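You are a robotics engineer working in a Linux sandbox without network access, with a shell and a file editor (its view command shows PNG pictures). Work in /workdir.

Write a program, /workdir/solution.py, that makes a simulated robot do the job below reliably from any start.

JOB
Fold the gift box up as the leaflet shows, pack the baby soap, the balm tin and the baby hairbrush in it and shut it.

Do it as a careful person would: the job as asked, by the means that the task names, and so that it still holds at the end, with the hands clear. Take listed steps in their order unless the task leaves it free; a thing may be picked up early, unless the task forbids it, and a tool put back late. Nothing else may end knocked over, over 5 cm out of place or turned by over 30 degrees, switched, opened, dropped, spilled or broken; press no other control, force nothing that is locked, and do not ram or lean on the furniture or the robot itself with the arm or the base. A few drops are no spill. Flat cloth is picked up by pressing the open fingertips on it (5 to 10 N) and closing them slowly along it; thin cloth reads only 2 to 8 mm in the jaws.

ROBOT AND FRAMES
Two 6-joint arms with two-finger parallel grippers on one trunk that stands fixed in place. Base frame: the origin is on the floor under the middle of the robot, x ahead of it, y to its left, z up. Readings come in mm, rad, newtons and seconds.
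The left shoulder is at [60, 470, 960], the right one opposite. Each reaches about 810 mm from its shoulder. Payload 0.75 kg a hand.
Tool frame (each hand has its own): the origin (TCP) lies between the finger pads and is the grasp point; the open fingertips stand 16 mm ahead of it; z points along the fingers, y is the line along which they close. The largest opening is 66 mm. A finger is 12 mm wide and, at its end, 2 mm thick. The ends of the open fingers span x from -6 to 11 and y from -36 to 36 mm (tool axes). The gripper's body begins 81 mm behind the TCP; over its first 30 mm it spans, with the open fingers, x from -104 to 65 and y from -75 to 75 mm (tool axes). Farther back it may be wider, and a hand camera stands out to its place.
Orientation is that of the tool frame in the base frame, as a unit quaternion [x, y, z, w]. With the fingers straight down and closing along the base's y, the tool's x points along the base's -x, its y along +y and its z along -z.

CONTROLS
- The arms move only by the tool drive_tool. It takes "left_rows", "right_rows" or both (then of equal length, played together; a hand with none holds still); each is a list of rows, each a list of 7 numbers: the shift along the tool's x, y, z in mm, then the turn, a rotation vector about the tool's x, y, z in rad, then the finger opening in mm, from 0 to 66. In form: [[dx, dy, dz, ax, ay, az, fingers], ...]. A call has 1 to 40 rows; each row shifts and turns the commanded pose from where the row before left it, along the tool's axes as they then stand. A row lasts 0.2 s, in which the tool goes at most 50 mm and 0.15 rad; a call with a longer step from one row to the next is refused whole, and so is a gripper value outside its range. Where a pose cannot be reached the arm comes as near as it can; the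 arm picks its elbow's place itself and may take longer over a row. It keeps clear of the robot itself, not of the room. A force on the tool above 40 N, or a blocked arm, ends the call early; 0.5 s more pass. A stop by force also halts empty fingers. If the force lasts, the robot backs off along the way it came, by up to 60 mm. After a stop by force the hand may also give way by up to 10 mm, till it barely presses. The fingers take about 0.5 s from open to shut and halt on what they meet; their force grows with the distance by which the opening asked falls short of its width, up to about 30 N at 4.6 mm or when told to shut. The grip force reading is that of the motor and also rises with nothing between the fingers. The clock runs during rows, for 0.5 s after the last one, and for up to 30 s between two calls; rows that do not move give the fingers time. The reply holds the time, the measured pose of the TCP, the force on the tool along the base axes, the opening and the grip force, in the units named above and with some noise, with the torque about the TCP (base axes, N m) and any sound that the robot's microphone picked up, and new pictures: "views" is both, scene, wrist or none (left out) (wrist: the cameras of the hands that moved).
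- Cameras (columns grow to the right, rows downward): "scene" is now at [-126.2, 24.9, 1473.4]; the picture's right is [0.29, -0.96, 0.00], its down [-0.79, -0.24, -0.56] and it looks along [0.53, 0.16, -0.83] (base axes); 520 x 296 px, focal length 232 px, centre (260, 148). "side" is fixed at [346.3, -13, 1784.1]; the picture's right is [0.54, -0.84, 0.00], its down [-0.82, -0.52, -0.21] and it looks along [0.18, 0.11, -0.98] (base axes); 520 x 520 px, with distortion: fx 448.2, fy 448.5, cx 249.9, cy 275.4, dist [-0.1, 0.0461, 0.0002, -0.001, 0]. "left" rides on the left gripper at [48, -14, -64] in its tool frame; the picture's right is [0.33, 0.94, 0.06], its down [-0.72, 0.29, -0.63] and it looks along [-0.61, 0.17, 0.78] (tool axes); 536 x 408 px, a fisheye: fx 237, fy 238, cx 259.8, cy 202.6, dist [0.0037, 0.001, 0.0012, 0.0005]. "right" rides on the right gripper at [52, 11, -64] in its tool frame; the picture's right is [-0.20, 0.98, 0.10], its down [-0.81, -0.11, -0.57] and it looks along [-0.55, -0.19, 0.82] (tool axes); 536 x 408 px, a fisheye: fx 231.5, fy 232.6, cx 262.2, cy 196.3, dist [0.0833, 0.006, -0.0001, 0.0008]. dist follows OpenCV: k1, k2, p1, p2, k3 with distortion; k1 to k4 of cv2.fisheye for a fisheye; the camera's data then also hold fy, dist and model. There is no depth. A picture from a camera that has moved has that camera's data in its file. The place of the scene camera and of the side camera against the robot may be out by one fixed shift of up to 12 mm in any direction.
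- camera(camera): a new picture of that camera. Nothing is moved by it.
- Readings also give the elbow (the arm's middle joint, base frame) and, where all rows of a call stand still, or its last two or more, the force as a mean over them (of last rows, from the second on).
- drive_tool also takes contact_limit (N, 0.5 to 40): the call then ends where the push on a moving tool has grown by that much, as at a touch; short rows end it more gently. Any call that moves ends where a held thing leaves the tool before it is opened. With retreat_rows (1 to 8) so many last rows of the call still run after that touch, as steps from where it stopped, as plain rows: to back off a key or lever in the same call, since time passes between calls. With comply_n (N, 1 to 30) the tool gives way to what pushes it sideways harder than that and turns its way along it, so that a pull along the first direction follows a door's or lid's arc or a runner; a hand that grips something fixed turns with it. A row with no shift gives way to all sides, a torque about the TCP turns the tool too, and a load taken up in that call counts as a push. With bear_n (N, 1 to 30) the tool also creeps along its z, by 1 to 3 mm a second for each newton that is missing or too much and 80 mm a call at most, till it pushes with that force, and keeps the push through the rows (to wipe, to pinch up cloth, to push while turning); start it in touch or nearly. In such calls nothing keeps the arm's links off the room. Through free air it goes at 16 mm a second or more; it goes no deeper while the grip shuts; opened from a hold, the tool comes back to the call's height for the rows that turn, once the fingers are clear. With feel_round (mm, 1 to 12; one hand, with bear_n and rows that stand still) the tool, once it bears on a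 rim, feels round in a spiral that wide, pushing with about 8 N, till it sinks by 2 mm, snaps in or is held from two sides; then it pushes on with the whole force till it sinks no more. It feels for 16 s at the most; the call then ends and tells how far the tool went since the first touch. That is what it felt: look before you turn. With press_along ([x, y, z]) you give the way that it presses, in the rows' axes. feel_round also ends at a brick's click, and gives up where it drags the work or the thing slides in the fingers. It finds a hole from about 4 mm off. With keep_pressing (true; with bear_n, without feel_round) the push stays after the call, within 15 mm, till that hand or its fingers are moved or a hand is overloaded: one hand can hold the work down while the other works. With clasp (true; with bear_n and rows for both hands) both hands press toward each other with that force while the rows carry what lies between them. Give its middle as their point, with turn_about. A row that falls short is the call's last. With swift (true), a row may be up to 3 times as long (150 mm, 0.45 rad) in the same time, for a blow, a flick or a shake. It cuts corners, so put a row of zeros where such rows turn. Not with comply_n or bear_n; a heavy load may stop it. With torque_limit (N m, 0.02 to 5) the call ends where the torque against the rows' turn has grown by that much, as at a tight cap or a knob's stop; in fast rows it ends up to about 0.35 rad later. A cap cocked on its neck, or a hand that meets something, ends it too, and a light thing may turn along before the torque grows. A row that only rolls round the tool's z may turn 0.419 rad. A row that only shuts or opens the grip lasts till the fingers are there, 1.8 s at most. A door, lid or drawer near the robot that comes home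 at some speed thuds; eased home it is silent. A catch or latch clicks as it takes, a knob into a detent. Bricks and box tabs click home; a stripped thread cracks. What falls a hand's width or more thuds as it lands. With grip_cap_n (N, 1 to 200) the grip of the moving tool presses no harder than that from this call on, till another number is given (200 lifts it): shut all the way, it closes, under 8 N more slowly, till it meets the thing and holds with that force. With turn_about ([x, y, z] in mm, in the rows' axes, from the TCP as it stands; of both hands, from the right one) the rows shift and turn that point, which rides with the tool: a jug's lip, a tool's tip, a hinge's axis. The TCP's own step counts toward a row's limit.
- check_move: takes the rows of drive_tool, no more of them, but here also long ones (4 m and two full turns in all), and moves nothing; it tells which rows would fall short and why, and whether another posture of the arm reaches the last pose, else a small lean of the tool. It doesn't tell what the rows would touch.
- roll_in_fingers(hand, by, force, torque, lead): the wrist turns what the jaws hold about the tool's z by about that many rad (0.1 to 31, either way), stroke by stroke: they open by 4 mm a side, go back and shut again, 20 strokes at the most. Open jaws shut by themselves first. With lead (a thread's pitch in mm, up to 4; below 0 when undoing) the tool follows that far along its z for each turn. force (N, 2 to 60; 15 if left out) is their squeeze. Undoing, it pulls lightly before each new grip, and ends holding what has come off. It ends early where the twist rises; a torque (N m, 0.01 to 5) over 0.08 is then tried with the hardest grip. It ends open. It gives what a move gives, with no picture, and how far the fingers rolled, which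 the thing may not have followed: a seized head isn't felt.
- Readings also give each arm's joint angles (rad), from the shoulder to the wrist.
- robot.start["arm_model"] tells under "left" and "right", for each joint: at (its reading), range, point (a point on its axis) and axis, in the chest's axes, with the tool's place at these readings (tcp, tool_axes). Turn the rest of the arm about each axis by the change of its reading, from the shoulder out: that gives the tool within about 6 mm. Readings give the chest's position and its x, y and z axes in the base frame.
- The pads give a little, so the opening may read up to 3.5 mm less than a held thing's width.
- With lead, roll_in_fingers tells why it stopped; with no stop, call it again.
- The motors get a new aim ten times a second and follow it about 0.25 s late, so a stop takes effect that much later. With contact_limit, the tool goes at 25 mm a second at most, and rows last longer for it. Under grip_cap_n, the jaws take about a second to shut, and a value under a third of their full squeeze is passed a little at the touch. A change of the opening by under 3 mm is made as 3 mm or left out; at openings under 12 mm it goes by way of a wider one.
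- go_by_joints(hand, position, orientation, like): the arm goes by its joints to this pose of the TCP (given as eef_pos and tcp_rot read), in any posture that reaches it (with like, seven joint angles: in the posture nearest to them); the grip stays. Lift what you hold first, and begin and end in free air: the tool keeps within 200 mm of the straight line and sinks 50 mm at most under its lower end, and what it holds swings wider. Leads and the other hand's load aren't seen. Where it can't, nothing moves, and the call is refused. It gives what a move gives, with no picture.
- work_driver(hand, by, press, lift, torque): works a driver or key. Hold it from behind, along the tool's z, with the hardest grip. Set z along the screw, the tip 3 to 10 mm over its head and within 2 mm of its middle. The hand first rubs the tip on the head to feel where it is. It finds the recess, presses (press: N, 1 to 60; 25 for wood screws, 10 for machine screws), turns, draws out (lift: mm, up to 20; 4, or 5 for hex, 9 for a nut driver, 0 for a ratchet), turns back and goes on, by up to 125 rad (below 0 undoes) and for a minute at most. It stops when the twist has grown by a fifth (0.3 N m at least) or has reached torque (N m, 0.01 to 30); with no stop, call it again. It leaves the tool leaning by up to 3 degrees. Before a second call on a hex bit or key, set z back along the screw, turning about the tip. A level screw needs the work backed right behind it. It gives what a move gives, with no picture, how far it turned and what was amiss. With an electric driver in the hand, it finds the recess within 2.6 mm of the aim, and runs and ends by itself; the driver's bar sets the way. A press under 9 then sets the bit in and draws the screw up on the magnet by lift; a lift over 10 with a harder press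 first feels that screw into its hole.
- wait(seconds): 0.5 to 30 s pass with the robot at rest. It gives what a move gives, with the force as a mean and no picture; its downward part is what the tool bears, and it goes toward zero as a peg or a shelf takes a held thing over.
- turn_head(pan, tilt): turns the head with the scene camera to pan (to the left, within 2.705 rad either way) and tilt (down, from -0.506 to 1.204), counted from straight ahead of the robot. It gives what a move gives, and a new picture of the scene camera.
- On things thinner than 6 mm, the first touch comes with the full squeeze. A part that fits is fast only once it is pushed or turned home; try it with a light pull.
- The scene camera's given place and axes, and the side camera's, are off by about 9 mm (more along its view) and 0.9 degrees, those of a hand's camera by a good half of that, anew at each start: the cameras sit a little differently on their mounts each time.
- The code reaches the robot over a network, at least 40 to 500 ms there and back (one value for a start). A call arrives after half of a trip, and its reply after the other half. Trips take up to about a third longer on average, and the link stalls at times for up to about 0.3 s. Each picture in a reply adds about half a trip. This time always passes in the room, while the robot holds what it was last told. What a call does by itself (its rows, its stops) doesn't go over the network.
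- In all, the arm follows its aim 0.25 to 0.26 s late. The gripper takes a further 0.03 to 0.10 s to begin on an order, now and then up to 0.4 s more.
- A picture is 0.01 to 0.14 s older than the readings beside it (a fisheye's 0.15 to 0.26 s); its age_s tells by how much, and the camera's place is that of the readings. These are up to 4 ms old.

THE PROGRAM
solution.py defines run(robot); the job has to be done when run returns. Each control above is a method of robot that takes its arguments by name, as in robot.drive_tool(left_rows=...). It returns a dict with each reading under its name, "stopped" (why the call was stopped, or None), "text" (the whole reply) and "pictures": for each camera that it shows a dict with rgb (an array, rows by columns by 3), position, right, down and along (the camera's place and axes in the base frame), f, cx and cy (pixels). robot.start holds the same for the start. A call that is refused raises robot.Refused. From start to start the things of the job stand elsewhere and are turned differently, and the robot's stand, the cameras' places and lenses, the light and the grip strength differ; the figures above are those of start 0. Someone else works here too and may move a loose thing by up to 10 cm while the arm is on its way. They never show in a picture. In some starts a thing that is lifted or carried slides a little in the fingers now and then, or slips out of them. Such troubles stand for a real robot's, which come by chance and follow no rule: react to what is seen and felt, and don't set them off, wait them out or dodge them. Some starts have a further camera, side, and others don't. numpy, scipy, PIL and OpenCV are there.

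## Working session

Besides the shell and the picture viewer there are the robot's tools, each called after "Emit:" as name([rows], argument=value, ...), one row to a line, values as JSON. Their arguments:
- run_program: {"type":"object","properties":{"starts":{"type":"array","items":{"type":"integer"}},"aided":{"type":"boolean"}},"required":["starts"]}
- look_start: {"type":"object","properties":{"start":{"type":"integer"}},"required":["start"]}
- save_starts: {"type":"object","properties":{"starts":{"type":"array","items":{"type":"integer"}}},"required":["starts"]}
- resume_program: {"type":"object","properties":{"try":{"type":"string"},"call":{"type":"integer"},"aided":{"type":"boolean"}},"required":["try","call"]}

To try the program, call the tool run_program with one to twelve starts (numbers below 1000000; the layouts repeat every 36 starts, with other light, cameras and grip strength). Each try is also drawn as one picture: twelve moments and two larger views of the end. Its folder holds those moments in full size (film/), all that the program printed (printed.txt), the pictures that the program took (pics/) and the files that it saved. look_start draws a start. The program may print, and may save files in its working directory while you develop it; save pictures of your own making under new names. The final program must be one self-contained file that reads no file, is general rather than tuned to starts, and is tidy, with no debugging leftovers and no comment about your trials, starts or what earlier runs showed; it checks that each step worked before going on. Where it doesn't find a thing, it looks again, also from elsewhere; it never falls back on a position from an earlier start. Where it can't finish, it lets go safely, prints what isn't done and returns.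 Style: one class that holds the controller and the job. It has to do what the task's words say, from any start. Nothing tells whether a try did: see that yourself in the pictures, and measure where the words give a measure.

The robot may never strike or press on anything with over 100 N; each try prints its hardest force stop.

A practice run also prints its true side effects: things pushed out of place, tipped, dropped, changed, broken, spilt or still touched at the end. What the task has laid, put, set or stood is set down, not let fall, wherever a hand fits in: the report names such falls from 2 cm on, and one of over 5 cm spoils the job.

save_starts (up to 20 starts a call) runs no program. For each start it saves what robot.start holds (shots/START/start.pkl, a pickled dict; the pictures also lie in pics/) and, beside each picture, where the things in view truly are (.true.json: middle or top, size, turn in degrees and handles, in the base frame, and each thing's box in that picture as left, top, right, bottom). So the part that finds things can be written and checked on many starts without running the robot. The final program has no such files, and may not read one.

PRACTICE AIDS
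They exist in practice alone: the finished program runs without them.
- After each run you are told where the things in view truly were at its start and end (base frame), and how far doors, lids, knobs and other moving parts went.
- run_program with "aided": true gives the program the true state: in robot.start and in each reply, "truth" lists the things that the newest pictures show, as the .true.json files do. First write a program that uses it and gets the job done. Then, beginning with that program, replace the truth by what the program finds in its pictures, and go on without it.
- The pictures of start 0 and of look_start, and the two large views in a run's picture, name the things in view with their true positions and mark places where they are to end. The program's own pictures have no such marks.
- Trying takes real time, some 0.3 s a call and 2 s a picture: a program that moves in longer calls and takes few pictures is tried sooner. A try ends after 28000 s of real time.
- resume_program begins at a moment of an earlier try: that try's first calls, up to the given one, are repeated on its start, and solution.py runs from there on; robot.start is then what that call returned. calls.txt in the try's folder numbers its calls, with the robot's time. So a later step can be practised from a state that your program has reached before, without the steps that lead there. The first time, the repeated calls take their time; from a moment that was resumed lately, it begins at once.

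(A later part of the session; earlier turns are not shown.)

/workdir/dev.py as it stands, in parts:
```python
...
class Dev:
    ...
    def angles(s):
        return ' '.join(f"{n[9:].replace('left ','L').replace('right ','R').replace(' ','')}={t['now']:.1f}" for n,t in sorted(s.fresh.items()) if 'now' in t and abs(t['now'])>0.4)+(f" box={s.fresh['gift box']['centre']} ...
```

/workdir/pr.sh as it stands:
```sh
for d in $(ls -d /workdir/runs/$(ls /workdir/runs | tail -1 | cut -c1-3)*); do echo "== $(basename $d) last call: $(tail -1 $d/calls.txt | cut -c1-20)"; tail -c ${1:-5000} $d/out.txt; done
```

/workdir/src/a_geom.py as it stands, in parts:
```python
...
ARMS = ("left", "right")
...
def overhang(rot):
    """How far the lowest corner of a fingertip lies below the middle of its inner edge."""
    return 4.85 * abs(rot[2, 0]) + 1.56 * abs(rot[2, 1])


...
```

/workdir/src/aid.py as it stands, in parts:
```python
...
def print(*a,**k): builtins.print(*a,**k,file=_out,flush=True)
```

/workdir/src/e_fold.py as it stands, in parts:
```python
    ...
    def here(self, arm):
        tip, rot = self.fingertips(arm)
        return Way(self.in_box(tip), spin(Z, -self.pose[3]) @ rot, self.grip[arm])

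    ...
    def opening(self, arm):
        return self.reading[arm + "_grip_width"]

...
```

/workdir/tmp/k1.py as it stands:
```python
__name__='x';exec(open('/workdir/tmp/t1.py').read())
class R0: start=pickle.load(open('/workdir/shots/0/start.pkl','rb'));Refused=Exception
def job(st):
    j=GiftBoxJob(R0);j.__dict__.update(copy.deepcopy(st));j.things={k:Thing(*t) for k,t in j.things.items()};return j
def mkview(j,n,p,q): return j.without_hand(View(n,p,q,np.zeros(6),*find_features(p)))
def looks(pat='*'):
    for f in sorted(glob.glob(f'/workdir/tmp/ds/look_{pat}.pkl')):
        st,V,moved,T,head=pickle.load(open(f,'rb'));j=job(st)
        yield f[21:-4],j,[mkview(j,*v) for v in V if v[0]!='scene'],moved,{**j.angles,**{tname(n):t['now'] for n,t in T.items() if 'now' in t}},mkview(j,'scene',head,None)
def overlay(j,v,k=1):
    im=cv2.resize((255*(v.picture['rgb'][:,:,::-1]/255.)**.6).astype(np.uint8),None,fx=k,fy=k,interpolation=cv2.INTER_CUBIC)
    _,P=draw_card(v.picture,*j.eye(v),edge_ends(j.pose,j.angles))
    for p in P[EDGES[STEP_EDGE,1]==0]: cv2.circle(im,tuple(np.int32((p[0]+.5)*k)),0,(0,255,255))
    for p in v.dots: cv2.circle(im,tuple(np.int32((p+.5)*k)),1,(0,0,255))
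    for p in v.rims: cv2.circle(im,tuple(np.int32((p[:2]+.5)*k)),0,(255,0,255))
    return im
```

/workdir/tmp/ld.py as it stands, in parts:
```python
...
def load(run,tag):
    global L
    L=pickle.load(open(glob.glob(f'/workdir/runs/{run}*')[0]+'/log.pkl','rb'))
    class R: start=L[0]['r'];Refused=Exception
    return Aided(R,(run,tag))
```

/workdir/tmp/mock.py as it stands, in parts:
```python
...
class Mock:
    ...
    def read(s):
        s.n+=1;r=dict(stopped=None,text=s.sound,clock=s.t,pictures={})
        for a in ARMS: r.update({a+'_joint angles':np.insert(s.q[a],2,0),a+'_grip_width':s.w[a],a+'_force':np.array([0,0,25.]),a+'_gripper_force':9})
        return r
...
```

Emit:
run_program(starts=[75,86,108,79,81,84], aided=true)

```text
start 75: the program ran to its end; ended at 652 s after 287 calls; force stops 0; side effects: gift box is still touched; picture: runs/097_start75/film.png
truly, at the start (base frame, mm): gift box middle [487.0, 36.0, 740.0], turned -6.0 degrees; baby soap middle [311.0, -304.0, 749.0], turned -60.0 degrees; gift box inside top [487.0, 37.0, 741.0], turned -6.0 degrees; balm tin middle [305.0, -159.0, 749.0], turned -95.0 degrees; baby hairbrush middle [569.0, -261.0, 748.0], turned -168.0 degrees; gift box left side middle [376.0, 47.0, 740.0], turned to 0.0 degrees (shut 90.0, open 0.0); gift box inner wall middle [470.0, -135.0, 740.0], turned to 0.0 degrees (shut 90.0, open 0.0); gift box left back ear middle [388.0, 162.0, 740.0], turned to 0.0 degrees (shut 90.0, open 0.0); gift box left front ear middle [365.0, -70.0, 740.0], turned to -0.0 degrees (shut 90.0, open 0.0); gift box wall top middle [472.0, -108.0, 740.0], turned to -0.0 degrees (shut 90.0, open 0.0); gift box front wall middle [475.0, -80.0, 740.0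], turned to -0.0 degrees (shut 90.0, open 0.0); gift box back wall middle [498.0, 151.0, 740.0], turned to -0.0 degrees (shut 90.0, open 0.0); gift box left lid wing middle [409.0, 275.0, 740.0], turned to 0.0 degrees (shut 90.0, open 0.0); gift box right front ear middle [585.0, -92.0, 740.0], turned to -0.0 degrees (shut 90.0, open 0.0); gift box lid middle [510.0, 262.0, 740.0], turned to 0.0 degrees (shut 90.0, open 0.0); gift box right side middle [597.0, 24.0, 740.0], turned to 0.0 degrees (shut 90.0, open 0.0)
truly, at the end (base frame, mm): gift box middle [414.0, -2.0, 740.0], turned -14.0 degrees; baby soap middle [311.0, -304.0, 749.0], turned -60.0 degrees; gift box inside top [414.0, -1.0, 741.0], turned -14.0 degrees; balm tin middle [414.0, -373.0, 749.0], turned 41.0 degrees; baby hairbrush middle [569.0, -261.0, 748.0], turned -168.0 degrees; gift box right side middle [517.0, -29.0, 755.0], turned to 37.7 degrees (shut 90.0, open 0.0); gift box right front ear middle [487.0, -142.0, 755.0], turned to 0.0 degrees (shut 90.0, open 0.0); gift box front wall middle [385.0, -115.0, 740.0], turned to 0.0 degrees (shut 90.0, open 0.0); gift box wall top middle [378.0, -142.0, 740.0], turned to -0.1 degrees (shut 90.0, open 0.0); gift box inner wall middle [371.0, -169.0, 740.0], turned to 0.1 degrees (shut 90.0, open 0.0); gift box right back ear middle [545.0, 83.0, 755.0], turned to 0.0 degrees (shut 90.0, open 0.0); gift box back wall middle [443.0, 110.0, 740.0], turned to 0.0 degrees (shut 90.0, open 0.0); gift box left side middle [306.0, 25.0, 740.0], turned to 0.0 degrees (shut 90.0, open 0.0); gift box left front ear middle [277.0, -89.0, 740.0], turned to 0.0 degrees (shut 90.0, open 0.0); gift box left back ear middle [335.0, 137.0, 740.0], turned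 to 0.0 degrees (shut 90.0, open 0.0); gift box right lid wing middle [569.0, 196.0, 740.0], turned to 0.1 degrees (shut 90.0, open 0.0)
truly, parts that move: gift box left side turns from 90 (shut) to 0 (open) degrees: 0 at the start, 0 to 0 on the way, 0 at the end; gift box inner wall turns from 90 (shut) to 0 (open) degrees: 0 at the start, 0 to 0.1 on the way, 0.1 at the end; gift box left back ear turns from 90 (shut) to 0 (open) degrees: 0 at the start, 0 to 0 on the way, 0 at the end; gift box left front ear turns from 90 (shut) to 0 (open) degrees: -0 at the start, -0 to -0 on the way, 0 at the end; gift box wall top turns from 90 (shut) to 0 (open) degrees: -0 at the start, -0.1 to -0 on the way, -0.1 at the end; gift box front wall turns from 90 (shut) to 0 (open) degrees: -0 at the start, -0 to 0.1 on the way, 0 at the end; gift box back wall turns from 90 (shut) to 0 (open) degrees: -0 at the start, -0 to -0 on the way, 0 at the end; gift box left lid wing turns from 90 (shut) to 0 (open) degrees: 0 at the start, 0 to 0.1 on the way, 0.1 at the end

start 86: the program ran to its end; ended at 677 s after 291 calls; force stops 2, the hardest at 46 N; side effects: gift box is still touched; picture: runs/097_start86/film.png
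truly, at the start (base frame, mm): gift box middle [420.0, 139.0, 734.0], turned 40.0 degrees; baby soap middle [541.0, -211.0, 743.0], turned -11.0 degrees; gift box inside top [419.0, 141.0, 735.0], turned 40.0 degrees; balm tin middle [422.0, -203.0, 742.0], turned 104.0 degrees; baby hairbrush middle [303.0, -136.0, 742.0], turned -103.0 degrees; gift box back wall middle [346.0, 229.0, 734.0], turned to -0.0 degrees (shut 90.0, open 0.0); gift box left side middle [335.0, 68.0, 734.0], turned to 0.0 degrees (shut 90.0, open 0.0); gift box left back ear middle [261.0, 158.0, 734.0], turned to 0.0 degrees (shut 90.0, open 0.0); gift box right side middle [506.0, 210.0, 734.0], turned to -0.0 degrees (shut 90.0, open 0.0); gift box right back ear middle [432.0, 299.0, 734.0], turned to 0.0 degrees (shut 90.0, open 0.0); gift box front wall middle [494.0, 50.0, 734.0], turned to -0.0 degrees (shut 90.0, open 0.0); gift box lid middle [275.0, 314.0, 734.0], turned to -0.0 degrees (shut 90.0, open 0.0); gift box left front ear middle [410.0, -22.0, 734.0], turned to -0.0 degrees (shut 90.0, open 0.0); gift box left lid wing middle [195.0, 252.0, 734.0], turned to 0.0 degrees (shut 90.0, open 0.0); gift box wall top middle [512.0, 28.0, 734.0], turned to -0.0 degrees (shut 90.0, open 0.0); gift box right lid wing middle [351.0, 381.0, 734.0], turned to 0.0 degrees (shut 90.0, open 0.0)
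truly, at the end (base frame, mm): gift box middle [420.0, 30.0, 734.0], turned 5.0 degrees; baby soap middle [383.0, -373.0, 743.0], turned 0.0 degrees; gift box inside top [419.0, 32.0, 735.0], turned 5.0 degrees; balm tin middle [482.0, -373.0, 742.0], turned -121.0 degrees; baby hairbrush middle [443.0, -291.0, 743.0], turned 0.0 degrees; gift box right side middle [527.0, 39.0, 747.0], turned to 31.1 degrees (shut 90.0, open 0.0); gift box right back ear middle [517.0, 155.0, 747.0], turned to 0.0 degrees (shut 90.0, open 0.0); gift box back wall middle [410.0, 146.0, 734.0], turned to 0.0 degrees (shut 90.0, open 0.0); gift box right front ear middle [536.0, -78.0, 747.0], turned to 0.0 degrees (shut 90.0, open 0.0); gift box right lid wing middle [501.0, 268.0, 734.0], turned to 0.1 degrees (shut 90.0, open 0.0); gift box front wall middle [429.0, -86.0, 734.0], turned to 0.1 degrees (shut 90.0, open 0.0); gift box lid middle [400.0, 257.0, 734.0], turned to -0.0 degrees (shut 90.0, open 0.0); gift box left side middle [309.0, 21.0, 734.0], turned to 0.0 degrees (shut 90.0, open 0.0); gift box wall top middle [432.0, -113.0, 734.0], turned to -0.1 degrees (shut 90.0, open 0.0); gift box left back ear middle [299.0, 136.0, 734.0], turned to 0.0 degrees (shut 90.0, open 0.0); gift box inner wall middle [434.0, -141.0, 734.0], turned to 0.1 degrees (shut 90.0, open 0.0)
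truly, parts that move: gift box back wall turns from 90 (shut) to 0 (open) degrees: -0 at the start, -0 to -0 on the way, 0 at the end; gift box left side turns from 90 (shut) to 0 (open) degrees: 0 at the start, 0 to 0 on the way, 0 at the end; gift box left back ear turns from 90 (shut) to 0 (open) degrees: 0 at the start, 0 to 0 on the way, 0 at the end; gift box right side turns from 90 (shut) to 0 (open) degrees: -0 at the start, -0 to 63.9 on the way, 31.1 at the end; gift box right back ear turns from 90 (shut) to 0 (open) degrees: 0 at the start, 0 to 0 on the way, 0 at the end; gift box front wall turns from 90 (shut) to 0 (open) degrees: -0 at the start, -0 to 0.1 on the way, 0.1 at the end; gift box lid turns from 90 (shut) to 0 (open) degrees: -0 at the start, -0 to -0 on the way, -0 at the end; gift box left front ear turns from 90 (shut) to 0 (open) degrees: -0 at the start, -0 to -0 on the way, 0 at the end

start 108: the program ran to its end; ended at 600 s after 248 calls; force stops 0; side effects: gift box is still touched; picture: runs/097_start108/film.png
truly, at the start (base frame, mm): gift box middle [522.0, 224.0, 741.0], turned -8.0 degrees; baby soap middle [442.0, -89.0, 751.0], turned 162.0 degrees; gift box inside top [522.0, 225.0, 742.0], turned -8.0 degrees; balm tin middle [439.0, -16.0, 750.0], turned -110.0 degrees; baby hairbrush middle [566.0, -224.0, 749.0], turned 98.0 degrees; gift box left side middle [412.0, 239.0, 741.0], turned to 0.0 degrees (shut 90.0, open 0.0); gift box left front ear middle [396.0, 122.0, 741.0], turned to -0.0 degrees (shut 90.0, open 0.0); gift box front wall middle [506.0, 108.0, 741.0], turned to -0.0 degrees (shut 90.0, open 0.0); gift box wall top middle [503.0, 81.0, 741.0], turned to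 -0.0 degrees (shut 90.0, open 0.0); gift box left back ear middle [428.0, 353.0, 741.0], turned to 0.0 degrees (shut 90.0, open 0.0); gift box inner wall middle [499.0, 54.0, 741.0], turned to 0.0 degrees (shut 90.0, open 0.0); gift box back wall middle [538.0, 339.0, 741.0], turned to -0.0 degrees (shut 90.0, open 0.0); gift box right front ear middle [616.0, 92.0, 741.0], turned to -0.0 degrees (shut 90.0, open 0.0); gift box right side middle [632.0, 209.0, 741.0], turned to 0.0 degrees (shut 90.0, open 0.0); gift box left lid wing middle [453.0, 466.0, 741.0], turned to 0.0 degrees (shut 90.0, open 0.0); gift box right back ear middle [648.0, 323.0, 741.0], turned to 0.0 degrees (shut 90.0, open 0.0)
truly, at the end (base frame, mm): gift box middle [492.0, -70.0, 741.0], turned -15.0 degrees; baby soap middle [613.0, -401.0, 751.0], turned 90.0 degrees; gift box inside top [492.0, -68.0, 742.0], turned -15.0 degrees; balm tin middle [494.0, -423.0, 750.0], turned -18.0 degrees; baby hairbrush middle [475.0, -365.0, 749.0], turned 0.0 degrees; gift box right side middle [596.0, -97.0, 753.0], turned to 30.4 degrees (shut 90.0, open 0.0); gift box right front ear middle [565.0, -211.0, 753.0], turned to 0.0 degrees (shut 90.0, open 0.0); gift box front wall middle [462.0, -182.0, 741.0], turned to 0.0 degrees (shut 90.0, open 0.0); gift box wall top middle [455.0, -209.0, 741.0], turned to -0.1 degrees (shut 90.0, open 0.0); gift box inner wall middle [447.0, -236.0, 741.0], turned to 0.1 degrees (shut 90.0, open 0.0); gift box right back ear middle [625.0, 14.0, 753.0], turned to 0.1 degrees (shut 90.0, open 0.0); gift box back wall middle [521.0, 43.0, 741.0], turned to 0.0 degrees (shut 90.0, open 0.0); gift box left side middle [384.0, -41.0, 741.0], turned to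 0.0 degrees (shut 90.0, open 0.0); gift box left front ear middle [354.0, -155.0, 741.0], turned to 0.0 degrees (shut 90.0, open 0.0); gift box left back ear middle [414.0, 71.0, 741.0], turned to 0.0 degrees (shut 90.0, open 0.0); gift box right lid wing middle [649.0, 127.0, 741.0], turned to 0.1 degrees (shut 90.0, open 0.0)
truly, parts that move: gift box left side turns from 90 (shut) to 0 (open) degrees: 0 at the start, 0 to 0 on the way, 0 at the end; gift box left front ear turns from 90 (shut) to 0 (open) degrees: -0 at the start, -0 to -0 on the way, 0 at the end; gift box front wall turns from 90 (shut) to 0 (open) degrees: -0 at the start, -0.1 to 0.1 on the way, 0 at the end; gift box wall top turns from 90 (shut) to 0 (open) degrees: -0 at the start, -0.1 to -0 on the way, -0.1 at the end; gift box left back ear turns from 90 (shut) to 0 (open) degrees: 0 at the start, 0 to 0.1 on the way, 0 at the end; gift box inner wall turns from 90 (shut) to 0 (open) degrees: 0 at the start, -0.2 to 0.1 on the way, 0.1 at the end; gift box back wall turns from 90 (shut) to 0 (open) degrees: -0 at the start, -0.1 to -0 on the way, 0 at the end; gift box right front ear turns from 90 (shut) to 0 (open) degrees: -0 at the start, -0 to -0 on the way, 0 at the end

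start 79: the program ran to its end; ended at 627 s after 254 calls; force stops 0; side effects: gift box is still touched; picture: runs/097_start79/film.png
truly, at the start (base frame, mm): gift box middle [481.0, 206.0, 731.0], turned 8.0 degrees; baby soap middle [249.0, -45.0, 741.0], turned -8.0 degrees; gift box inside top [481.0, 207.0, 733.0], turned 8.0 degrees; balm tin middle [381.0, -65.0, 741.0], turned 137.0 degrees; baby hairbrush middle [481.0, -169.0, 740.0], turned -27.0 degrees; gift box left back ear middle [354.0, 304.0, 731.0], turned to 0.0 degrees (shut 90.0, open 0.0); gift box back wall middle [464.0, 321.0, 731.0], turned to -0.0 degrees (shut 90.0, open 0.0); gift box left side middle [371.0, 190.0, 731.0], turned to 0.0 degrees (shut 90.0, open 0.0); gift box left lid wing middle [347.0, 419.0, 731.0], turned to 0.0 degrees (shut 90.0, open 0.0); gift box lid middle [448.0, 431.0, 731.0], turned to 0.0 degrees (shut 90.0, open 0.0); gift box right back ear middle [574.0, 336.0, 731.0], turned to 0.0 degrees (shut 90.0, open 0.0); gift box right side middle [591.0, 222.0, 731.0], turned to 0.0 degrees (shut 90.0, open 0.0); gift box left front ear middle [388.0, 73.0, 731.0], turned to -0.0 degrees (shut 90.0, open 0.0); gift box front wall middle [498.0, 91.0, 731.0], turned to -0.0 degrees (shut 90.0, open 0.0); gift box wall top middle [502.0, 63.0, 731.0], turned to -0.0 degrees (shut 90.0, open 0.0); gift box right lid wing middle [547.0, 449.0, 731.0], turned to 0.0 degrees (shut 90.0, open 0.0)
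truly, at the end (base frame, mm): gift box middle [415.0, 21.0, 731.0], turned 0.0 degrees; baby soap middle [311.0, -420.0, 741.0], turned -46.0 degrees; gift box inside top [415.0, 23.0, 733.0], turned 0.0 degrees; balm tin middle [443.0, -313.0, 741.0], turned -88.0 degrees; baby hairbrush middle [381.0, -375.0, 740.0], turned -45.0 degrees; gift box right side middle [521.0, 21.0, 746.0], turned to 35.8 degrees (shut 90.0, open 0.0); gift box right back ear middle [521.0, 137.0, 746.0], turned to 0.0 degrees (shut 90.0, open 0.0); gift box back wall middle [415.0, 138.0, 731.0], turned to 0.0 degrees (shut 90.0, open 0.0); gift box right front ear middle [521.0, -96.0, 746.0], turned to 0.0 degrees (shut 90.0, open 0.0); gift box right lid wing middle [516.0, 252.0, 732.0], turned to 0.1 degrees (shut 90.0, open 0.0); gift box front wall middle [415.0, -95.0, 732.0], turned to 0.1 degrees (shut 90.0, open 0.0); gift box lid middle [415.0, 249.0, 732.0], turned to -0.0 degrees (shut 90.0, open 0.0); gift box left side middle [304.0, 21.0, 732.0], turned to 0.0 degrees (shut 90.0, open 0.0); gift box wall top middle [415.0, -123.0, 732.0], turned to -0.1 degrees (shut 90.0, open 0.0); gift box left back ear middle [304.0, 137.0, 732.0], turned to 0.0 degrees (shut 90.0, open 0.0); gift box inner wall middle [415.0, -150.0, 732.0], turned to 0.1 degrees (shut 90.0, open 0.0)
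truly, parts that move: gift box left back ear turns from 90 (shut) to 0 (open) degrees: 0 at the start, 0 to 0 on the way, 0 at the end; gift box back wall turns from 90 (shut) to 0 (open) degrees: -0 at the start, -0 to -0 on the way, 0 at the end; gift box left side turns from 90 (shut) to 0 (open) degrees: 0 at the start, 0 to 0 on the way, 0 at the end; gift box left lid wing turns from 90 (shut) to 0 (open) degrees: 0 at the start, 0 to 0.1 on the way, 0.1 at the end; gift box lid turns from 90 (shut) to 0 (open) degrees: 0 at the start, 0 to 0 on the way, -0 at the end; gift box right back ear turns from 90 (shut) to 0 (open) degrees: 0 at the start, 0 to 0 on the way, 0 at the end; gift box right side turns from 90 (shut) to 0 (open) degrees: 0 at the start, -0.1 to 71 on the way, 35.8 at the end; gift box left front ear turns from 90 (shut) to 0 (open) degrees: -0 at the start, -0 to -0 on the way, 0 at the end

start 81: the program ran to its end; ended at 584 s after 225 calls; force stops 0; side effects: gift box is still touched; picture: runs/097_start81/film.png
truly, at the start (base frame, mm): gift box middle [385.0, 133.0, 747.0], turned -22.0 degrees; baby soap middle [330.0, -313.0, 756.0], turned -120.0 degrees; gift box inside top [386.0, 134.0, 748.0], turned -22.0 degrees; balm tin middle [385.0, -248.0, 756.0], turned -62.0 degrees; baby hairbrush middle [587.0, -222.0, 755.0], turned 140.0 degrees; gift box left front ear middle [238.0, 65.0, 747.0], turned to -0.0 degrees (shut 90.0, open 0.0); gift box front wall middle [342.0, 25.0, 747.0], turned to -0.0 degrees (shut 90.0, open 0.0); gift box wall top middle [331.0, -1.0, 747.0], turned to -0.0 degrees (shut 90.0, open 0.0); gift box left side middle [282.0, 174.0, 747.0], turned to 0.0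 degrees (shut 90.0, open 0.0); gift box inner wall middle [321.0, -26.0, 747.0], turned to 0.0 degrees (shut 90.0, open 0.0); gift box right front ear middle [444.0, -18.0, 747.0], turned to -0.0 degrees (shut 90.0, open 0.0); gift box right side middle [488.0, 91.0, 747.0], turned to 0.0 degrees (shut 90.0, open 0.0); gift box left back ear middle [325.0, 282.0, 747.0], turned to 0.0 degrees (shut 90.0, open 0.0); gift box back wall middle [428.0, 241.0, 747.0], turned to -0.0 degrees (shut 90.0, open 0.0); gift box right back ear middle [531.0, 199.0, 747.0], turned to 0.0 degrees (shut 90.0, open 0.0)
truly, at the end (base frame, mm): gift box middle [414.0, 23.0, 747.0], turned -1.0 degrees; baby soap middle [330.0, -313.0, 756.0], turned -120.0 degrees; gift box inside top [414.0, 25.0, 748.0], turned -1.0 degrees; balm tin middle [385.0, -248.0, 756.0], turned -62.0 degrees; baby hairbrush middle [403.0, -373.0, 755.0], turned 44.0 degrees; gift box right side middle [520.0, 22.0, 762.0], turned to 37.4 degrees (shut 90.0, open 0.0); gift box right back ear middle [521.0, 137.0, 761.0], turned to 0.0 degrees (shut 90.0, open 0.0); gift box back wall middle [415.0, 139.0, 747.0], turned to 0.0 degrees (shut 90.0, open 0.0); gift box right front ear middle [518.0, -96.0, 761.0], turned to 0.0 degrees (shut 90.0, open 0.0); gift box right lid wing middle [518.0, 252.0, 747.0], turned to 0.1 degrees (shut 90.0, open 0.0); gift box front wall middle [412.0, -93.0, 747.0], turned to 0.1 degrees (shut 90.0, open 0.0); gift box lid middle [417.0, 250.0, 747.0], turned to -0.0 degrees (shut 90.0, open 0.0); gift box left side middle [303.0, 25.0, 747.0], turned to 0.0 degrees (shut 90.0, open 0.0); gift box left back ear middle [304.0, 140.0, 747.0], turned to 0.0 degrees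 (shut 90.0, open 0.0); gift box wall top middle [412.0, -121.0, 747.0], turned to -0.1 degrees (shut 90.0, open 0.0); gift box inner wall middle [411.0, -148.0, 747.0], turned to 0.1 degrees (shut 90.0, open 0.0)
truly, parts that move: gift box left front ear turns from 90 (shut) to 0 (open) degrees: -0 at the start, -0 to -0 on the way, 0 at the end; gift box front wall turns from 90 (shut) to 0 (open) degrees: -0 at the start, -0 to 0.1 on the way, 0.1 at the end; gift box wall top turns from 90 (shut) to 0 (open) degrees: -0 at the start, -0.1 to -0 on the way, -0.1 at the end; gift box left side turns from 90 (shut) to 0 (open) degrees: 0 at the start, 0 to 0 on the way, 0 at the end; gift box inner wall turns from 90 (shut) to 0 (open) degrees: 0 at the start, 0 to 0.1 on the way, 0.1 at the end; gift box right front ear turns from 90 (shut) to 0 (open) degrees: -0 at the start, -0 to -0 on the way, 0 at the end; gift box right side turns from 90 (shut) to 0 (open) degrees: 0 at the start, 0 to 74.2 on the way, 37.4 at the end; gift box left back ear turns from 90 (shut) to 0 (open) degrees: 0 at the start, 0 to 0 on the way, 0 at the end

start 84: the program ran to its end; ended at 608 s after 260 calls; force stops 0; side effects: gift box is still touched; picture: runs/097_start84/film.png
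truly, at the start (base frame, mm): gift box middle [367.0, 269.0, 743.0], turned -25.0 degrees; baby soap middle [301.0, -88.0, 753.0], turned 90.0 degrees; gift box inside top [368.0, 270.0, 745.0], turned -25.0 degrees; balm tin middle [364.0, -12.0, 752.0], turned 66.0 degrees; baby hairbrush middle [396.0, -143.0, 752.0], turned -32.0 degrees; gift box left side middle [266.0, 316.0, 743.0], turned to 0.0 degrees (shut 90.0, open 0.0); gift box front wall middle [318.0, 163.0, 743.0], turned to -0.0 degrees (shut 90.0, open 0.0); gift box inner wall middle [294.0, 113.0, 743.0], turned to 0.0 degrees (shut 90.0, open 0.0); gift box wall top middle [306.0, 138.0, 743.0], turned to -0.0 degrees (shut 90.0, open 0.0); gift box right side middle [468.0, 222.0, 743.0], turned to 0.0 degrees (shut 90.0, open 0.0); gift box back wall middle [416.0, 374.0, 743.0], turned to -0.0 degrees (shut 90.0, open 0.0); gift box left front ear middle [217.0, 209.0, 743.0], turned to -0.0 degrees (shut 90.0, open 0.0); gift box right front ear middle [418.0, 115.0, 743.0], turned to -0.0 degrees (shut 90.0, open 0.0); gift box left back ear middle [316.0, 421.0, 743.0], turned to 0.0 degrees (shut 90.0, open 0.0); gift box right back ear middle [517.0, 327.0, 743.0], turned to 0.0 degrees (shut 90.0, open 0.0); gift box lid middle [463.0, 475.0, 743.0], turned to 0.0 degrees (shut 90.0, open 0.0)
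truly, at the end (base frame, mm): gift box middle [344.0, 24.0, 743.0], turned 0.0 degrees; baby soap middle [521.0, -358.0, 753.0], turned -2.0 degrees; gift box inside top [344.0, 25.0, 745.0], turned 0.0 degrees; balm tin middle [525.0, -282.0, 752.0], turned -158.0 degrees; baby hairbrush middle [385.0, -356.0, 752.0], turned -1.0 degrees; gift box right side middle [450.0, 24.0, 758.0], turned to 36.9 degrees (shut 90.0, open 0.0); gift box right back ear middle [450.0, 139.0, 758.0], turned to 0.0 degrees (shut 90.0, open 0.0); gift box back wall middle [344.0, 140.0, 743.0], turned to 0.0 degrees (shut 90.0, open 0.0); gift box right front ear middle [450.0, -94.0, 758.0], turned to 0.0 degrees (shut 90.0, open 0.0); gift box right lid wing middle [445.0, 254.0, 743.0], turned to 0.1 degrees (shut 90.0, open 0.0); gift box front wall middle [344.0, -93.0, 743.0], turned to 0.1 degrees (shut 90.0, open 0.0); gift box lid middle [344.0, 251.0, 743.0], turned to -0.0 degrees (shut 90.0, open 0.0); gift box wall top middle [344.0, -121.0, 743.0], turned to -0.1 degrees (shut 90.0, open 0.0); gift box left side middle [233.0, 24.0, 743.0], turned to 0.1 degrees (shut 90.0, open 0.0); gift box left back ear middle [233.0, 139.0, 743.0], turned to 0.0 degrees (shut 90.0, open 0.0); gift box inner wall middle [344.0, -148.0, 743.0], turned to 0.1 degrees (shut 90.0, open 0.0)
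truly, parts that move: gift box left side turns from 90 (shut) to 0 (open) degrees: 0 at the start, 0 to 0.1 on the way, 0.1 at the end; gift box front wall turns from 90 (shut) to 0 (open) degrees: -0 at the start, -0 to 0.2 on the way, 0.1 at the end; gift box inner wall turns from 90 (shut) to 0 (open) degrees: 0 at the start, 0 to 0.1 on the way, 0.1 at the end; gift box wall top turns from 90 (shut) to 0 (open) degrees: -0 at the start, -0.1 to -0 on the way, -0.1 at the end; gift box right side turns from 90 (shut) to 0 (open) degrees: 0 at the start, 0 to 73.3 on the way, 36.9 at the end; gift box back wall turns from 90 (shut) to 0 (open) degrees: -0 at the start, -0 to -0 on the way, 0 at the end; gift box left front ear turns from 90 (shut) to 0 (open) degrees: -0 at the start, -0 to 0.1 on the way, 0 at the end; gift box right front ear turns from 90 (shut) to 0 (open) degrees: -0 at the start, -0 to -0 on the way, 0 at the end
```

```bash
cd /workdir; sh pr.sh 3000 | grep -v '^  File\|^    \|laid' | cut -c1-140
```

```text
== 097_start108 last call: 248 600.0 s drive_to
34 cal 523,216,739,-8 err 1,-8,-2 -0.4,0.0,-0.3,3.4,-1.1,-0.6 -2,1,-0 0.2,0.3,0.1,-3.0,1.0,1.1 -2,-0,-0 cpu 3
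39 see brush 562,-230,96 0.63 err -5,2,-2
56 see soap 438,-95,162 0.76 err -5,2,0
77 see tin 436,-22,-2 0.72 err -5,2
95 slide from 523,216,739,-8 gap -33,-256,0,8 l(0,280)263 r(-50,-170)265
109 slide from 497,-9,739,-2 gap -7,-31,-0,2 l(0,280)36 r(0,-170)31
179 cal 491,-35,740,-1 err -0,-9,-1 -0.4,0.0,-0.6,3.5,-0.8,-0.7 -1,0,-1 -0.0,0.2,0.2,-3.1,0.9,1.1 -3,0,1 cpu 38
179 slide from 491,-35,740,-1 gap -1,-45,0,-14 l(0,280)87 r(0,-170)57
201 look
214 right side 6 right: 223 look rs=19
233 right side 5 right: 242 look rs=32/30
248 right side 4 right:   File "solution.py", line 1865, in do
TypeError: can't multiply sequence by non-int of type 'numpy.bool'

end 248 cpu 57
== 097_start75 last call: 287 651.8 s drive_to
34 cal 483,36,738,-6 err -4,0,-2 0.7,0.2,0.2,-3.0,0.9,-3.4 -1,-0,-0 0.6,0.1,-0.1,-1.4,1.2,-0.8 1,0,0 cpu 3
39 see tin 305,-158,0 0.59 err 3,2
53 slide from 483,36,738,-6 gap -83,-36,0,-9 l(0,280)59 r(0,-170)115
121 cal 408,3,738,-14 err -4,-0,-2 0.6,0.4,0.2,-2.9,0.8,-3.3 -1,-1,2 0.5,-0.2,0.2,-1.4,1.3,-1.0 1,2,-2 cpu 23
130 right side 2 right: 139 look rs=-0
151 right side 2 right: 160 look rs=-0
169 right side 2 right: 178 look rs=-0
188 right side 2 right: 197 look rs=0
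206 right side 2 right: 215 look rs=0
229 right side 2 right: 238 look rs=17
251 right side 2 right: 260 look rs=27
273 right side 2 right: 282 look rs=38
287 right side 2 right:   File "solution.py", line 1865, in do
TypeError: can't multiply sequence by non-int of type 'numpy.bool'

end 287 cpu 49
== 097_start79 last call: 254 626.4 s drive_to
34 cal 487,209,731,8 err 6,3,-0 1.0,0.3,-0.2,-5.0,-1.9,-3.3 -3,-4,1 -0.4,-0.2,0.2,1.1,0.6,-7.3 7,3,-1 cpu 3
39 see brush 488,-168,332 0.62 err 1,-2,-1
57 see tin 386,-62,0 0.74 err -0,1
76 see soap 272,-46,352 0.51 err 16,-6,0
93 slide from 487,209,731,8 gap -72,-189,0,-8 l(0,280)188 r(-50,-170)208
107 slide from 434,44,731,2 gap -19,-24,0,-2 l(0,280)26 r(0,-170)34
177 cal 420,25,731,0 err 6,2,-1 1.0,0.6,-0.4,-4.9,-1.9,-3.0 -3,-3,1 -0.4,-0.3,0.3,1.0,0.6,-7.3 8,2,-1 cpu 41
191 right side 6 left: 200 look rs=16
214 right side 5 left: 223 look d(5,-3,0,-1) rs=28/26
237 right side 7 left: 246 look rs=39/36
254 right side 6 left:   File "solution.py", line 1865, in do
TypeError: can't multiply sequence by non-int of type 'numpy.bool'

end 254 cpu 51
== 097_start81 last call: 225 584.3 s drive_to
36 cal 386,136,745,-22 err 1,3,-2 0.8,-0.2,0.4,-2.5,0.2,0.7 4,2,-0 -0.0,-0.3,-0.1,2.0,-2.5,2.2 -3,-3,0 cpu 3
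41 see brush 592,-218,140 0.57 err 3,3,0
62 slide from 386,136,745,-22 gap 29,-116,0,22 l(0,280)122 r(0,-170)157
75 slide from 415,33,745,-3 gap -0,-13,-0,3 l(0,280)18 r(0,-170)15
145 cal 417,24,747,-1 err 2,2,-0 0.7,-0.2,0.2,-2.5,0.2,0.6 2,1,0 -0.3,-0.6,0.2,2.2,-2.3,1.9 -3,-1,-1 cpu 34
159 right side 6 left: 169 look rs=14
183 right side 6 left: 193 look rs=26
207 right side 6 left: 217 look rs=37
225 right side 6 left:   File "solution.py", line 1865, in do
TypeError: can't multiply sequence by non-int of type 'numpy.bool'

end 225 cpu 44
== 097_start84 last call: 260 608.2 s drive_to
35 cal 362,276,743,-24 err -5,7,0 0.8,0.2,-0.1,-5.3,3.6,5.4 4,1,-0 0.6,0.0,-0.2,0.9,-0.4,-0.1 5,0,0 cpu 3
40 see brush 400,-138,328 0.54 err 9,2,0
60 see soap 304,-82,92 0.76 err 7,3,2
79 see tin 364,-7,0 0.70 err 5,1
94 slide from 362,276,743,-24 gap -7,-256,0,24 l(0,280)261 r(0,-170)278
111 slide from 341,51,743,-6 gap 14,-31,-0,6 l(0,280)34 r(0,-170)46
182 cal 356,24,742,-0 err -2,6,-1 0.8,0.4,0.2,-5.5,3.2,5.4 4,0,1 0.6,0.0,-0.2,0.9,-0.4,0.1 3,1,-1 cpu 39
194 right side 1 left: 204 look d(-4,1,0,0) rs=18
218 right side 1 left: 228 look d(-4,1,0,0) rs=29
242 right side 1 left: 252 look d(-6,3,-0,1) rs=39/37
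260 right side 1 left:   File "solution.py", line 1865, in do
TypeError: can't multiply sequence by non-int of type 'numpy.bool'

end 260 cpu 49
== 097_start86 last call: 291 676.8 s drive_to
34 cal 423,142,732,40 err 3,3,-2 0.1,0.2,-0.0,-1.0,-3.2,2.5 -10,1,1 -0.6,0.0,-0.1,2.2,1.5,-0.6 8,-0,-1 cpu 3
39 see soap 546,-210,348 0.80 err 0,-1,-1
60 see tin 426,-202,0 0.57 err -0,-2
79 see brush 317,-46,256 0.63 err 1,-1,-1
82 see brush 316,-48,256 0.62 err -1,-1,-1
   ! 92 row 5 (right hand): the held thing left the tool
Setback: stopped in row 5 (right hand): the held thing left the tool; the commanded pose is now the measured one
99 slide from 423,142,732,40 gap -8,-122,0,-40 l(50,280)202 r(-50,-170)182
   ! 112 row 6 (left hand): 46 N 
Setback: stopped in row 6 (left hand): the force on the tool passed its limit at 46 N 
120 slide from 422,130,732,36 gap -7,-110,0,-36 l(0,220)140 r(-50,-170)163
   ! 131 row 5 (left hand): 40 N 
Setback: stopped in row 5 (left hand): the force on the tool passed its limit at 40 N 
139 slide from 421,120,732,33 gap -6,-100,0,-33 l(0,280)156 r(-50,-170)146
213 cal 424,32,733,5 err 4,1,-1 0.1,0.5,-0.6,-1.0,-3.0,2.5 -10,2,1 -0.5,-0.3,0.1,2.1,1.5,-0.5 10,-1,-1 cpu 51
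228 right side 5 left: 239 look rs=10
253 right side 4 left: 262 look rs=22
276 right side 4 left: 286 look rs=33/31
291 right side 4 left:   File "solution.py", line 1865, in do
TypeError: can't multiply sequence by non-int of type 'numpy.bool'

end 291 cpu 62
```

```bash
cd /workdir && export OMP_NUM_THREADS=1; cat tmp/lg.py; python3 tmp/lg.py 097_start75 123 130 right; python3 tmp/lg.py 097_start75 143 150 right;  python3 tmp/lg.py 097_start75 218 228 right; python3 tmp/lg.py 097_start86 103 113 left;  python3 tmp/lg.py 097_start86 124 132 left
```

```text
import pickle,glob,sys
L=pickle.load(open(glob.glob(f'/workdir/runs/{sys.argv[1]}*')[0]+'/log.pkl','rb'))
I=lambda a,f='%.0f':','.join(f%x for x in a)
for i in range(int(sys.argv[2]),min(len(L),int(sys.argv[3])+1)):
    r=L[i]['r']
    if 'clock' in r: print(i,L[i]['tag'][:5],r['clock'],*[f"{a[0]}({I(r[a+'_eef_pos'])}) F({I(r[a+'_force'])}) w{r[a+'_grip_width']} g{r[a+'_gripper_force']}" for a in sys.argv[4:] or ('left','right')],r['stopped'] or '')
123 drive 294.5 r(504,-72,765) F(0,0,1) w66.0 g0.1 
124 drive 297.6 r(504,-73,759) F(-3,-2,25) w65.6 g0.0 
125 drive 299.6 r(505,-73,759) F(6,0,24) w61.2 g5.5 
126 drive 301.2 r(504,-73,760) F(5,1,29) w60.0 g7.1 
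127 drive 303.3 r(502,-73,763) F(6,2,25) w59.6 g9.4 
128 drive 306.4 r(492,-70,766) F(-3,-3,30) w46.8 g0.0 
129 drive 309.3 r(499,-72,769) F(-3,-2,10) w66.0 g0.1 
130 drive 311.7 r(498,-74,835) F(0,-0,-2) w66.0 g0.0 
143 drive 338.1 r(506,-73,764) F(1,1,1) w66.0 g0.0 
144 drive 339.3 r(506,-73,764) F(-4,-3,2) w66.0 g0.0 
145 drive 342.2 r(508,-72,760) F(3,3,20) w66.0 g0.1 
146 drive 344.2 r(507,-73,759) F(6,3,26) w62.0 g6.3 
147 drive 345.7 r(505,-73,760) F(2,-2,34) w58.8 g9.2 
148 drive 347.7 r(503,-73,763) F(4,0,26) w58.4 g9.5 
149 drive 350.3 r(494,-70,766) F(-2,-4,28) w48.8 g0.1 
150 drive 353.0 r(501,-72,769) F(-2,-2,14) w66.0 g0.0 
218 drive 502.4 r(511,-75,765) F(0,-1,1) w66.0 g0.1 
219 drive 503.6 r(511,-76,764) F(-1,-1,0) w66.0 g0.1 
220 drive 504.8 r(510,-75,764) F(0,1,-1) w66.0 g0.1 
221 drive 507.9 r(510,-75,759) F(3,4,26) w66.0 g0.0 
222 drive 510.2 r(510,-76,759) F(5,1,20) w61.6 g5.2 
223 drive 511.7 r(510,-76,760) F(9,2,29) w59.6 g8.6 
224 drive 513.7 r(507,-76,763) F(8,3,27) w59.2 g10.0 
225 drive 516.2 r(502,-75,767) F(4,0,25) w58.4 g11.2 
226 drive 519.3 r(499,-76,769) F(7,2,19) w51.2 g7.5 
227 drive 521.4 r(492,-74,770) F(-2,-5,36) w50.4 g4.3 
228 drive 524.4 r(497,-76,775) F(-1,-3,11) w64.8 g0.0 
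103 drive 213.2 l(286,386,756) F(0,-1,-2) w0.0 g24.8 
104 drive 215.1 l(285,388,752) F(-6,4,25) w0.0 g23.7 
105 drive 219.8 l(285,388,752) F(-4,3,24) w0.0 g24.2 
106 drive 221.1 l(285,388,752) F(-4,1,23) w0.0 g24.0 
107 drive 222.8 l(285,388,752) F(-4,2,23) w0.0 g24.2 
108 drive 224.1 l(285,388,752) F(-2,2,24) w0.0 g24.3 
109 drive 225.4 l(285,388,752) F(-2,2,23) w0.0 g24.1 
110 drive 227.4 l(285,388,752) F(-5,2,22) w0.0 g23.3 
111 drive 229.1 l(285,387,752) F(-6,3,20) w0.0 g24.3 
112 drive 230.8 l(300,383,752) F(-0,1,8) w1.2 g3.8 stopped in row 6 (left hand): the force on the tool passed its limit at 46 N (the readings are from after the stop); the commanded pose is now the measured one
113 drive 232.7 l(298,382,752) F(1,-2,6) w17.1 g0.1 
124 drive 264.4 l(296,311,752) F(-5,4,27) w0.0 g21.6 
125 drive 268.7 l(296,311,752) F(-5,4,29) w0.0 g21.3 
126 drive 270.0 l(296,311,752) F(-4,5,30) w0.0 g21.6 
127 drive 271.7 l(296,311,752) F(-4,4,29) w0.0 g21.9 
128 drive 273.0 l(296,311,752) F(-5,4,29) w0.0 g22.4 
129 drive 275.0 l(296,311,752) F(-3,4,25) w0.0 g21.6 
130 drive 276.7 l(296,311,752) F(-11,6,25) w0.0 g21.6 
131 drive 278.2 l(306,307,753) F(3,1,5) w0.6 g1.8 stopped in row 5 (left hand): the force on the tool passed its limit at 40 N (the readings are from after the stop); the commanded pose is now the measured one
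132 drive 279.9 l(306,307,753) F(2,0,3) w0.3 g1.0 
```

```bash
cd /workdir && export OMP_NUM_THREADS=1; cat > tmp/b1.py <<'E'
exec(open('/workdir/tmp/k1.py').read())
def states(run):
    L=pickle.load(open(glob.glob(f'/workdir/runs/{run}*')[0]+'/log.pkl','rb'));j=None
    for i,e in enumerate(L):
        if 'state' in e: j=job(e['state'])
        if j and 'clock' in e['r'] and 'left_force' in e['r']: j.reading=e['r'];yield i,j,e
if sys.argv[0].endswith('b1.py'):
  for run in sys.argv[1:]:
    print('==',run);s=''
    for i,j,e in states(run):
        if j.angles['right side']>6: break
        for a in ARMS:
            h=j.here(a);w=j.opening(a);ac=h.rot[:,1]*np.sign(h.rot[0,1])
            if h.tip[2]<25 and w>40 and 60<h.tip[0]<140 and abs(h.tip[1])<80 and j.reading[a+'_force'][2]>15:
                p,q=h.tip-w/2*ac,h.tip+w/2*ac;o=overhang(h.rot)
                s+=f" [{np.degrees(np.arcsin(ac[2])):.1f} h{p[0]-86.5:.0f} z{p[2]-o:.0f} w{w:.0f} g{j.reading[a+'_gripper_force']:.0f} F{j.reading[a+'_force'][2]:.0f}]"
        if e['tag']=='wait' and s: print(i,s);s=''
E
python3 tmp/b1.py 097_start75 097_start108 097_start79 097_start81 097_start84 097_start86
```

```text
== 097_start75
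132  [-2.4 h-13 z3 w66 g0 F25] [-2.3 h-10 z3 w61 g6 F24] [-0.3 h-9 z2 w60 g7 F29] [5.3 h-10 z2 w60 g9 F25] [14.0 h-9 z2 w47 g0 F30]
153  [-2.2 h-11 z2 w66 g0 F20] [-2.2 h-9 z2 w62 g6 F26] [-0.6 h-8 z3 w59 g9 F34] [4.9 h-10 z2 w58 g10 F26] [14.1 h-10 z3 w49 g0 F28]
171  [-2.2 h-12 z2 w66 g0 F25] [-2.4 h-8 z3 w59 g7 F27] [-0.2 h-9 z2 w59 g6 F26] [5.2 h-8 z2 w58 g10 F26] [13.8 h-9 z2 w49 g0 F29]
190  [-2.2 h-10 z2 w64 g0 F22] [-2.3 h-8 z2 w59 g7 F27] [-0.4 h-8 z2 w58 g5 F30] [5.6 h-9 z3 w58 g9 F25] [14.3 h-9 z2 w47 g0 F28]
208  [-2.4 h-12 z3 w65 g0 F30] [-2.4 h-7 z3 w59 g9 F23] [-0.0 h-7 z3 w59 g8 F27] [5.3 h-7 z2 w58 g10 F28] [14.2 h-8 z2 w49 g0 F27]
231  [-2.3 h-13 z2 w66 g0 F26] [-2.3 h-10 z2 w62 g5 F20] [-0.5 h-9 z3 w60 g9 F29] [5.4 h-9 z3 w59 g10 F27] [14.5 h-10 z2 w58 g11 F25] [23.8 h-5 z2 w51 g8 F19] [34.8 h-5 z2 w50 g4 F36]
== 097_start108
216  [-2.4 h-13 z1 w66 g0 F20] [-2.5 h-13 z0 w64 g7 F26] [-0.3 h-13 z1 w60 g8 F27] [5.1 h-13 z1 w60 g12 F27] [14.5 h-14 z1 w59 g11 F23] [23.5 h-14 z2 w58 g11 F26] [34.9 h-12 z2 w54 g10 F24]
== 097_start79
193  [-2.2 h-11 z2 w66 g0 F26] [-2.3 h-11 z1 w63 g5 F26] [-0.6 h-11 z2 w60 g8 F29] [5.4 h-11 z2 w59 g10 F26] [14.4 h-11 z1 w58 g12 F25] [23.5 h-8 z2 w52 g9 F18] [34.7 h-6 z2 w50 g6 F32]
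== 097_start81
161  [-2.1 h-10 z2 w66 g0 F23] [-2.0 h-9 z3 w64 g8 F24] [-0.5 h-9 z2 w58 g7 F33] [5.0 h-9 z2 w58 g11 F26] [13.8 h-10 z2 w57 g13 F27] [23.6 h-6 z3 w52 g8 F17] [34.9 h-5 z2 w45 g0 F33]
== 097_start84
196  [-2.7 h-14 z0 w66 g0 F24] [-2.6 h-14 z0 w63 g5 F21] [0.1 h-14 z1 w62 g10 F29] [5.6 h-14 z0 w62 g9 F28] [14.5 h-15 z1 w61 g12 F25] [23.4 h-15 z1 w60 g12 F27] [34.8 h-10 z1 w51 g8 F19]
== 097_start86
230  [-2.1 h-11 z3 w66 g0 F22] [-2.2 h-10 z3 w64 g6 F29] [-0.2 h-11 z3 w60 g8 F26] [5.8 h-10 z2 w59 g12 F23] [14.5 h-11 z3 w58 g13 F26] [23.7 h-7 z3 w47 g0 F22]
```

```bash
cd /workdir && export OMP_NUM_THREADS=1; python3 tmp/lg.py 097_start86 84 96 right | cut -c1-150; python3 tmp/lg.py 097_start81 43 58 right | cut -c1-150; cat runs/097_start86/printed.txt | head; grep -h "^9[0-2] " runs/097_start86/calls.txt | cut -c1-200
```

```text
84 drive 167.8 r(310,-40,778) F(1,0,2) w41.8 g0.0 
85 drive 169.4 r(309,-41,750) F(-0,0,0) w41.8 g0.0 
86 drive 171.5 r(309,-42,748) F(1,-1,9) w17.1 g1.6 
87 drive 173.4 r(310,-42,748) F(-1,-2,4) w15.4 g8.0 
88 drive 175.1 r(310,-41,786) F(1,0,-2) w15.4 g8.1 
89 drive 179.1 r(445,-292,788) F(3,2,-2) w15.4 g8.8 
90 drive 180.4 r(441,-287,789) F(0,0,-3) w15.4 g8.8 
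91 drive 181.7 r(442,-288,789) F(-2,-1,1) w15.4 g8.7 
92 drive 183.3 r(443,-287,764) F(-1,-0,7) w0.0 g17.8 stopped in row 5 (right hand): the held thing left the tool; the commanded pose is now the measur
93 drive 185.2 r(443,-287,764) F(-0,0,6) w0.0 g17.4 
94 drive 186.8 r(443,-287,764) F(0,1,6) w0.0 g17.7 
95 drive 188.5 r(443,-287,764) F(0,1,7) w0.0 g17.4 
96 drive 190.6 r(442,-288,832) F(1,1,-2) w0.0 g17.5 
43 drive 100.4 r(583,-225,788) F(1,0,1) w42.0 g0.1 
44 drive 101.8 r(582,-225,785) F(-4,-3,1) w42.0 g0.1 
45 drive 103.2 r(584,-224,786) F(-4,-2,2) w42.0 g0.0 
46 drive 105.0 r(584,-224,763) F(-5,-4,9) w42.5 g1.4 
47 drive 107.0 r(585,-225,761) F(-10,-5,15) w31.9 g5.2 
48 drive 109.1 r(585,-226,761) F(-4,-3,6) w19.7 g4.2 
49 drive 111.2 r(587,-225,760) F(-7,-4,10) w15.6 g7.0 
50 drive 113.2 r(587,-225,760) F(-6,-3,9) w15.6 g6.9 
51 drive 115.1 r(586,-224,798) F(2,1,-2) w15.6 g7.3 
52 drive 119.2 r(412,-372,801) F(2,1,-2) w15.6 g7.5 
53 drive 120.7 r(406,-374,802) F(2,2,-2) w15.6 g6.9 
54 drive 122.4 r(405,-372,797) F(-0,-0,0) w15.6 g7.4 
55 drive 123.8 r(407,-371,803) F(0,1,-1) w15.6 g7.6 
56 drive 125.6 r(406,-373,774) F(1,-0,1) w15.6 g7.0 
57 drive 127.3 r(404,-373,763) F(-5,-0,12) w15.6 g7.4 
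58 drive 129.1 r(408,-377,764) F(-1,-3,11) w28.8 g0.0 
90 180.4 s drive_tool
91 181.7 s drive_tool
92 183.3 s drive_tool
```

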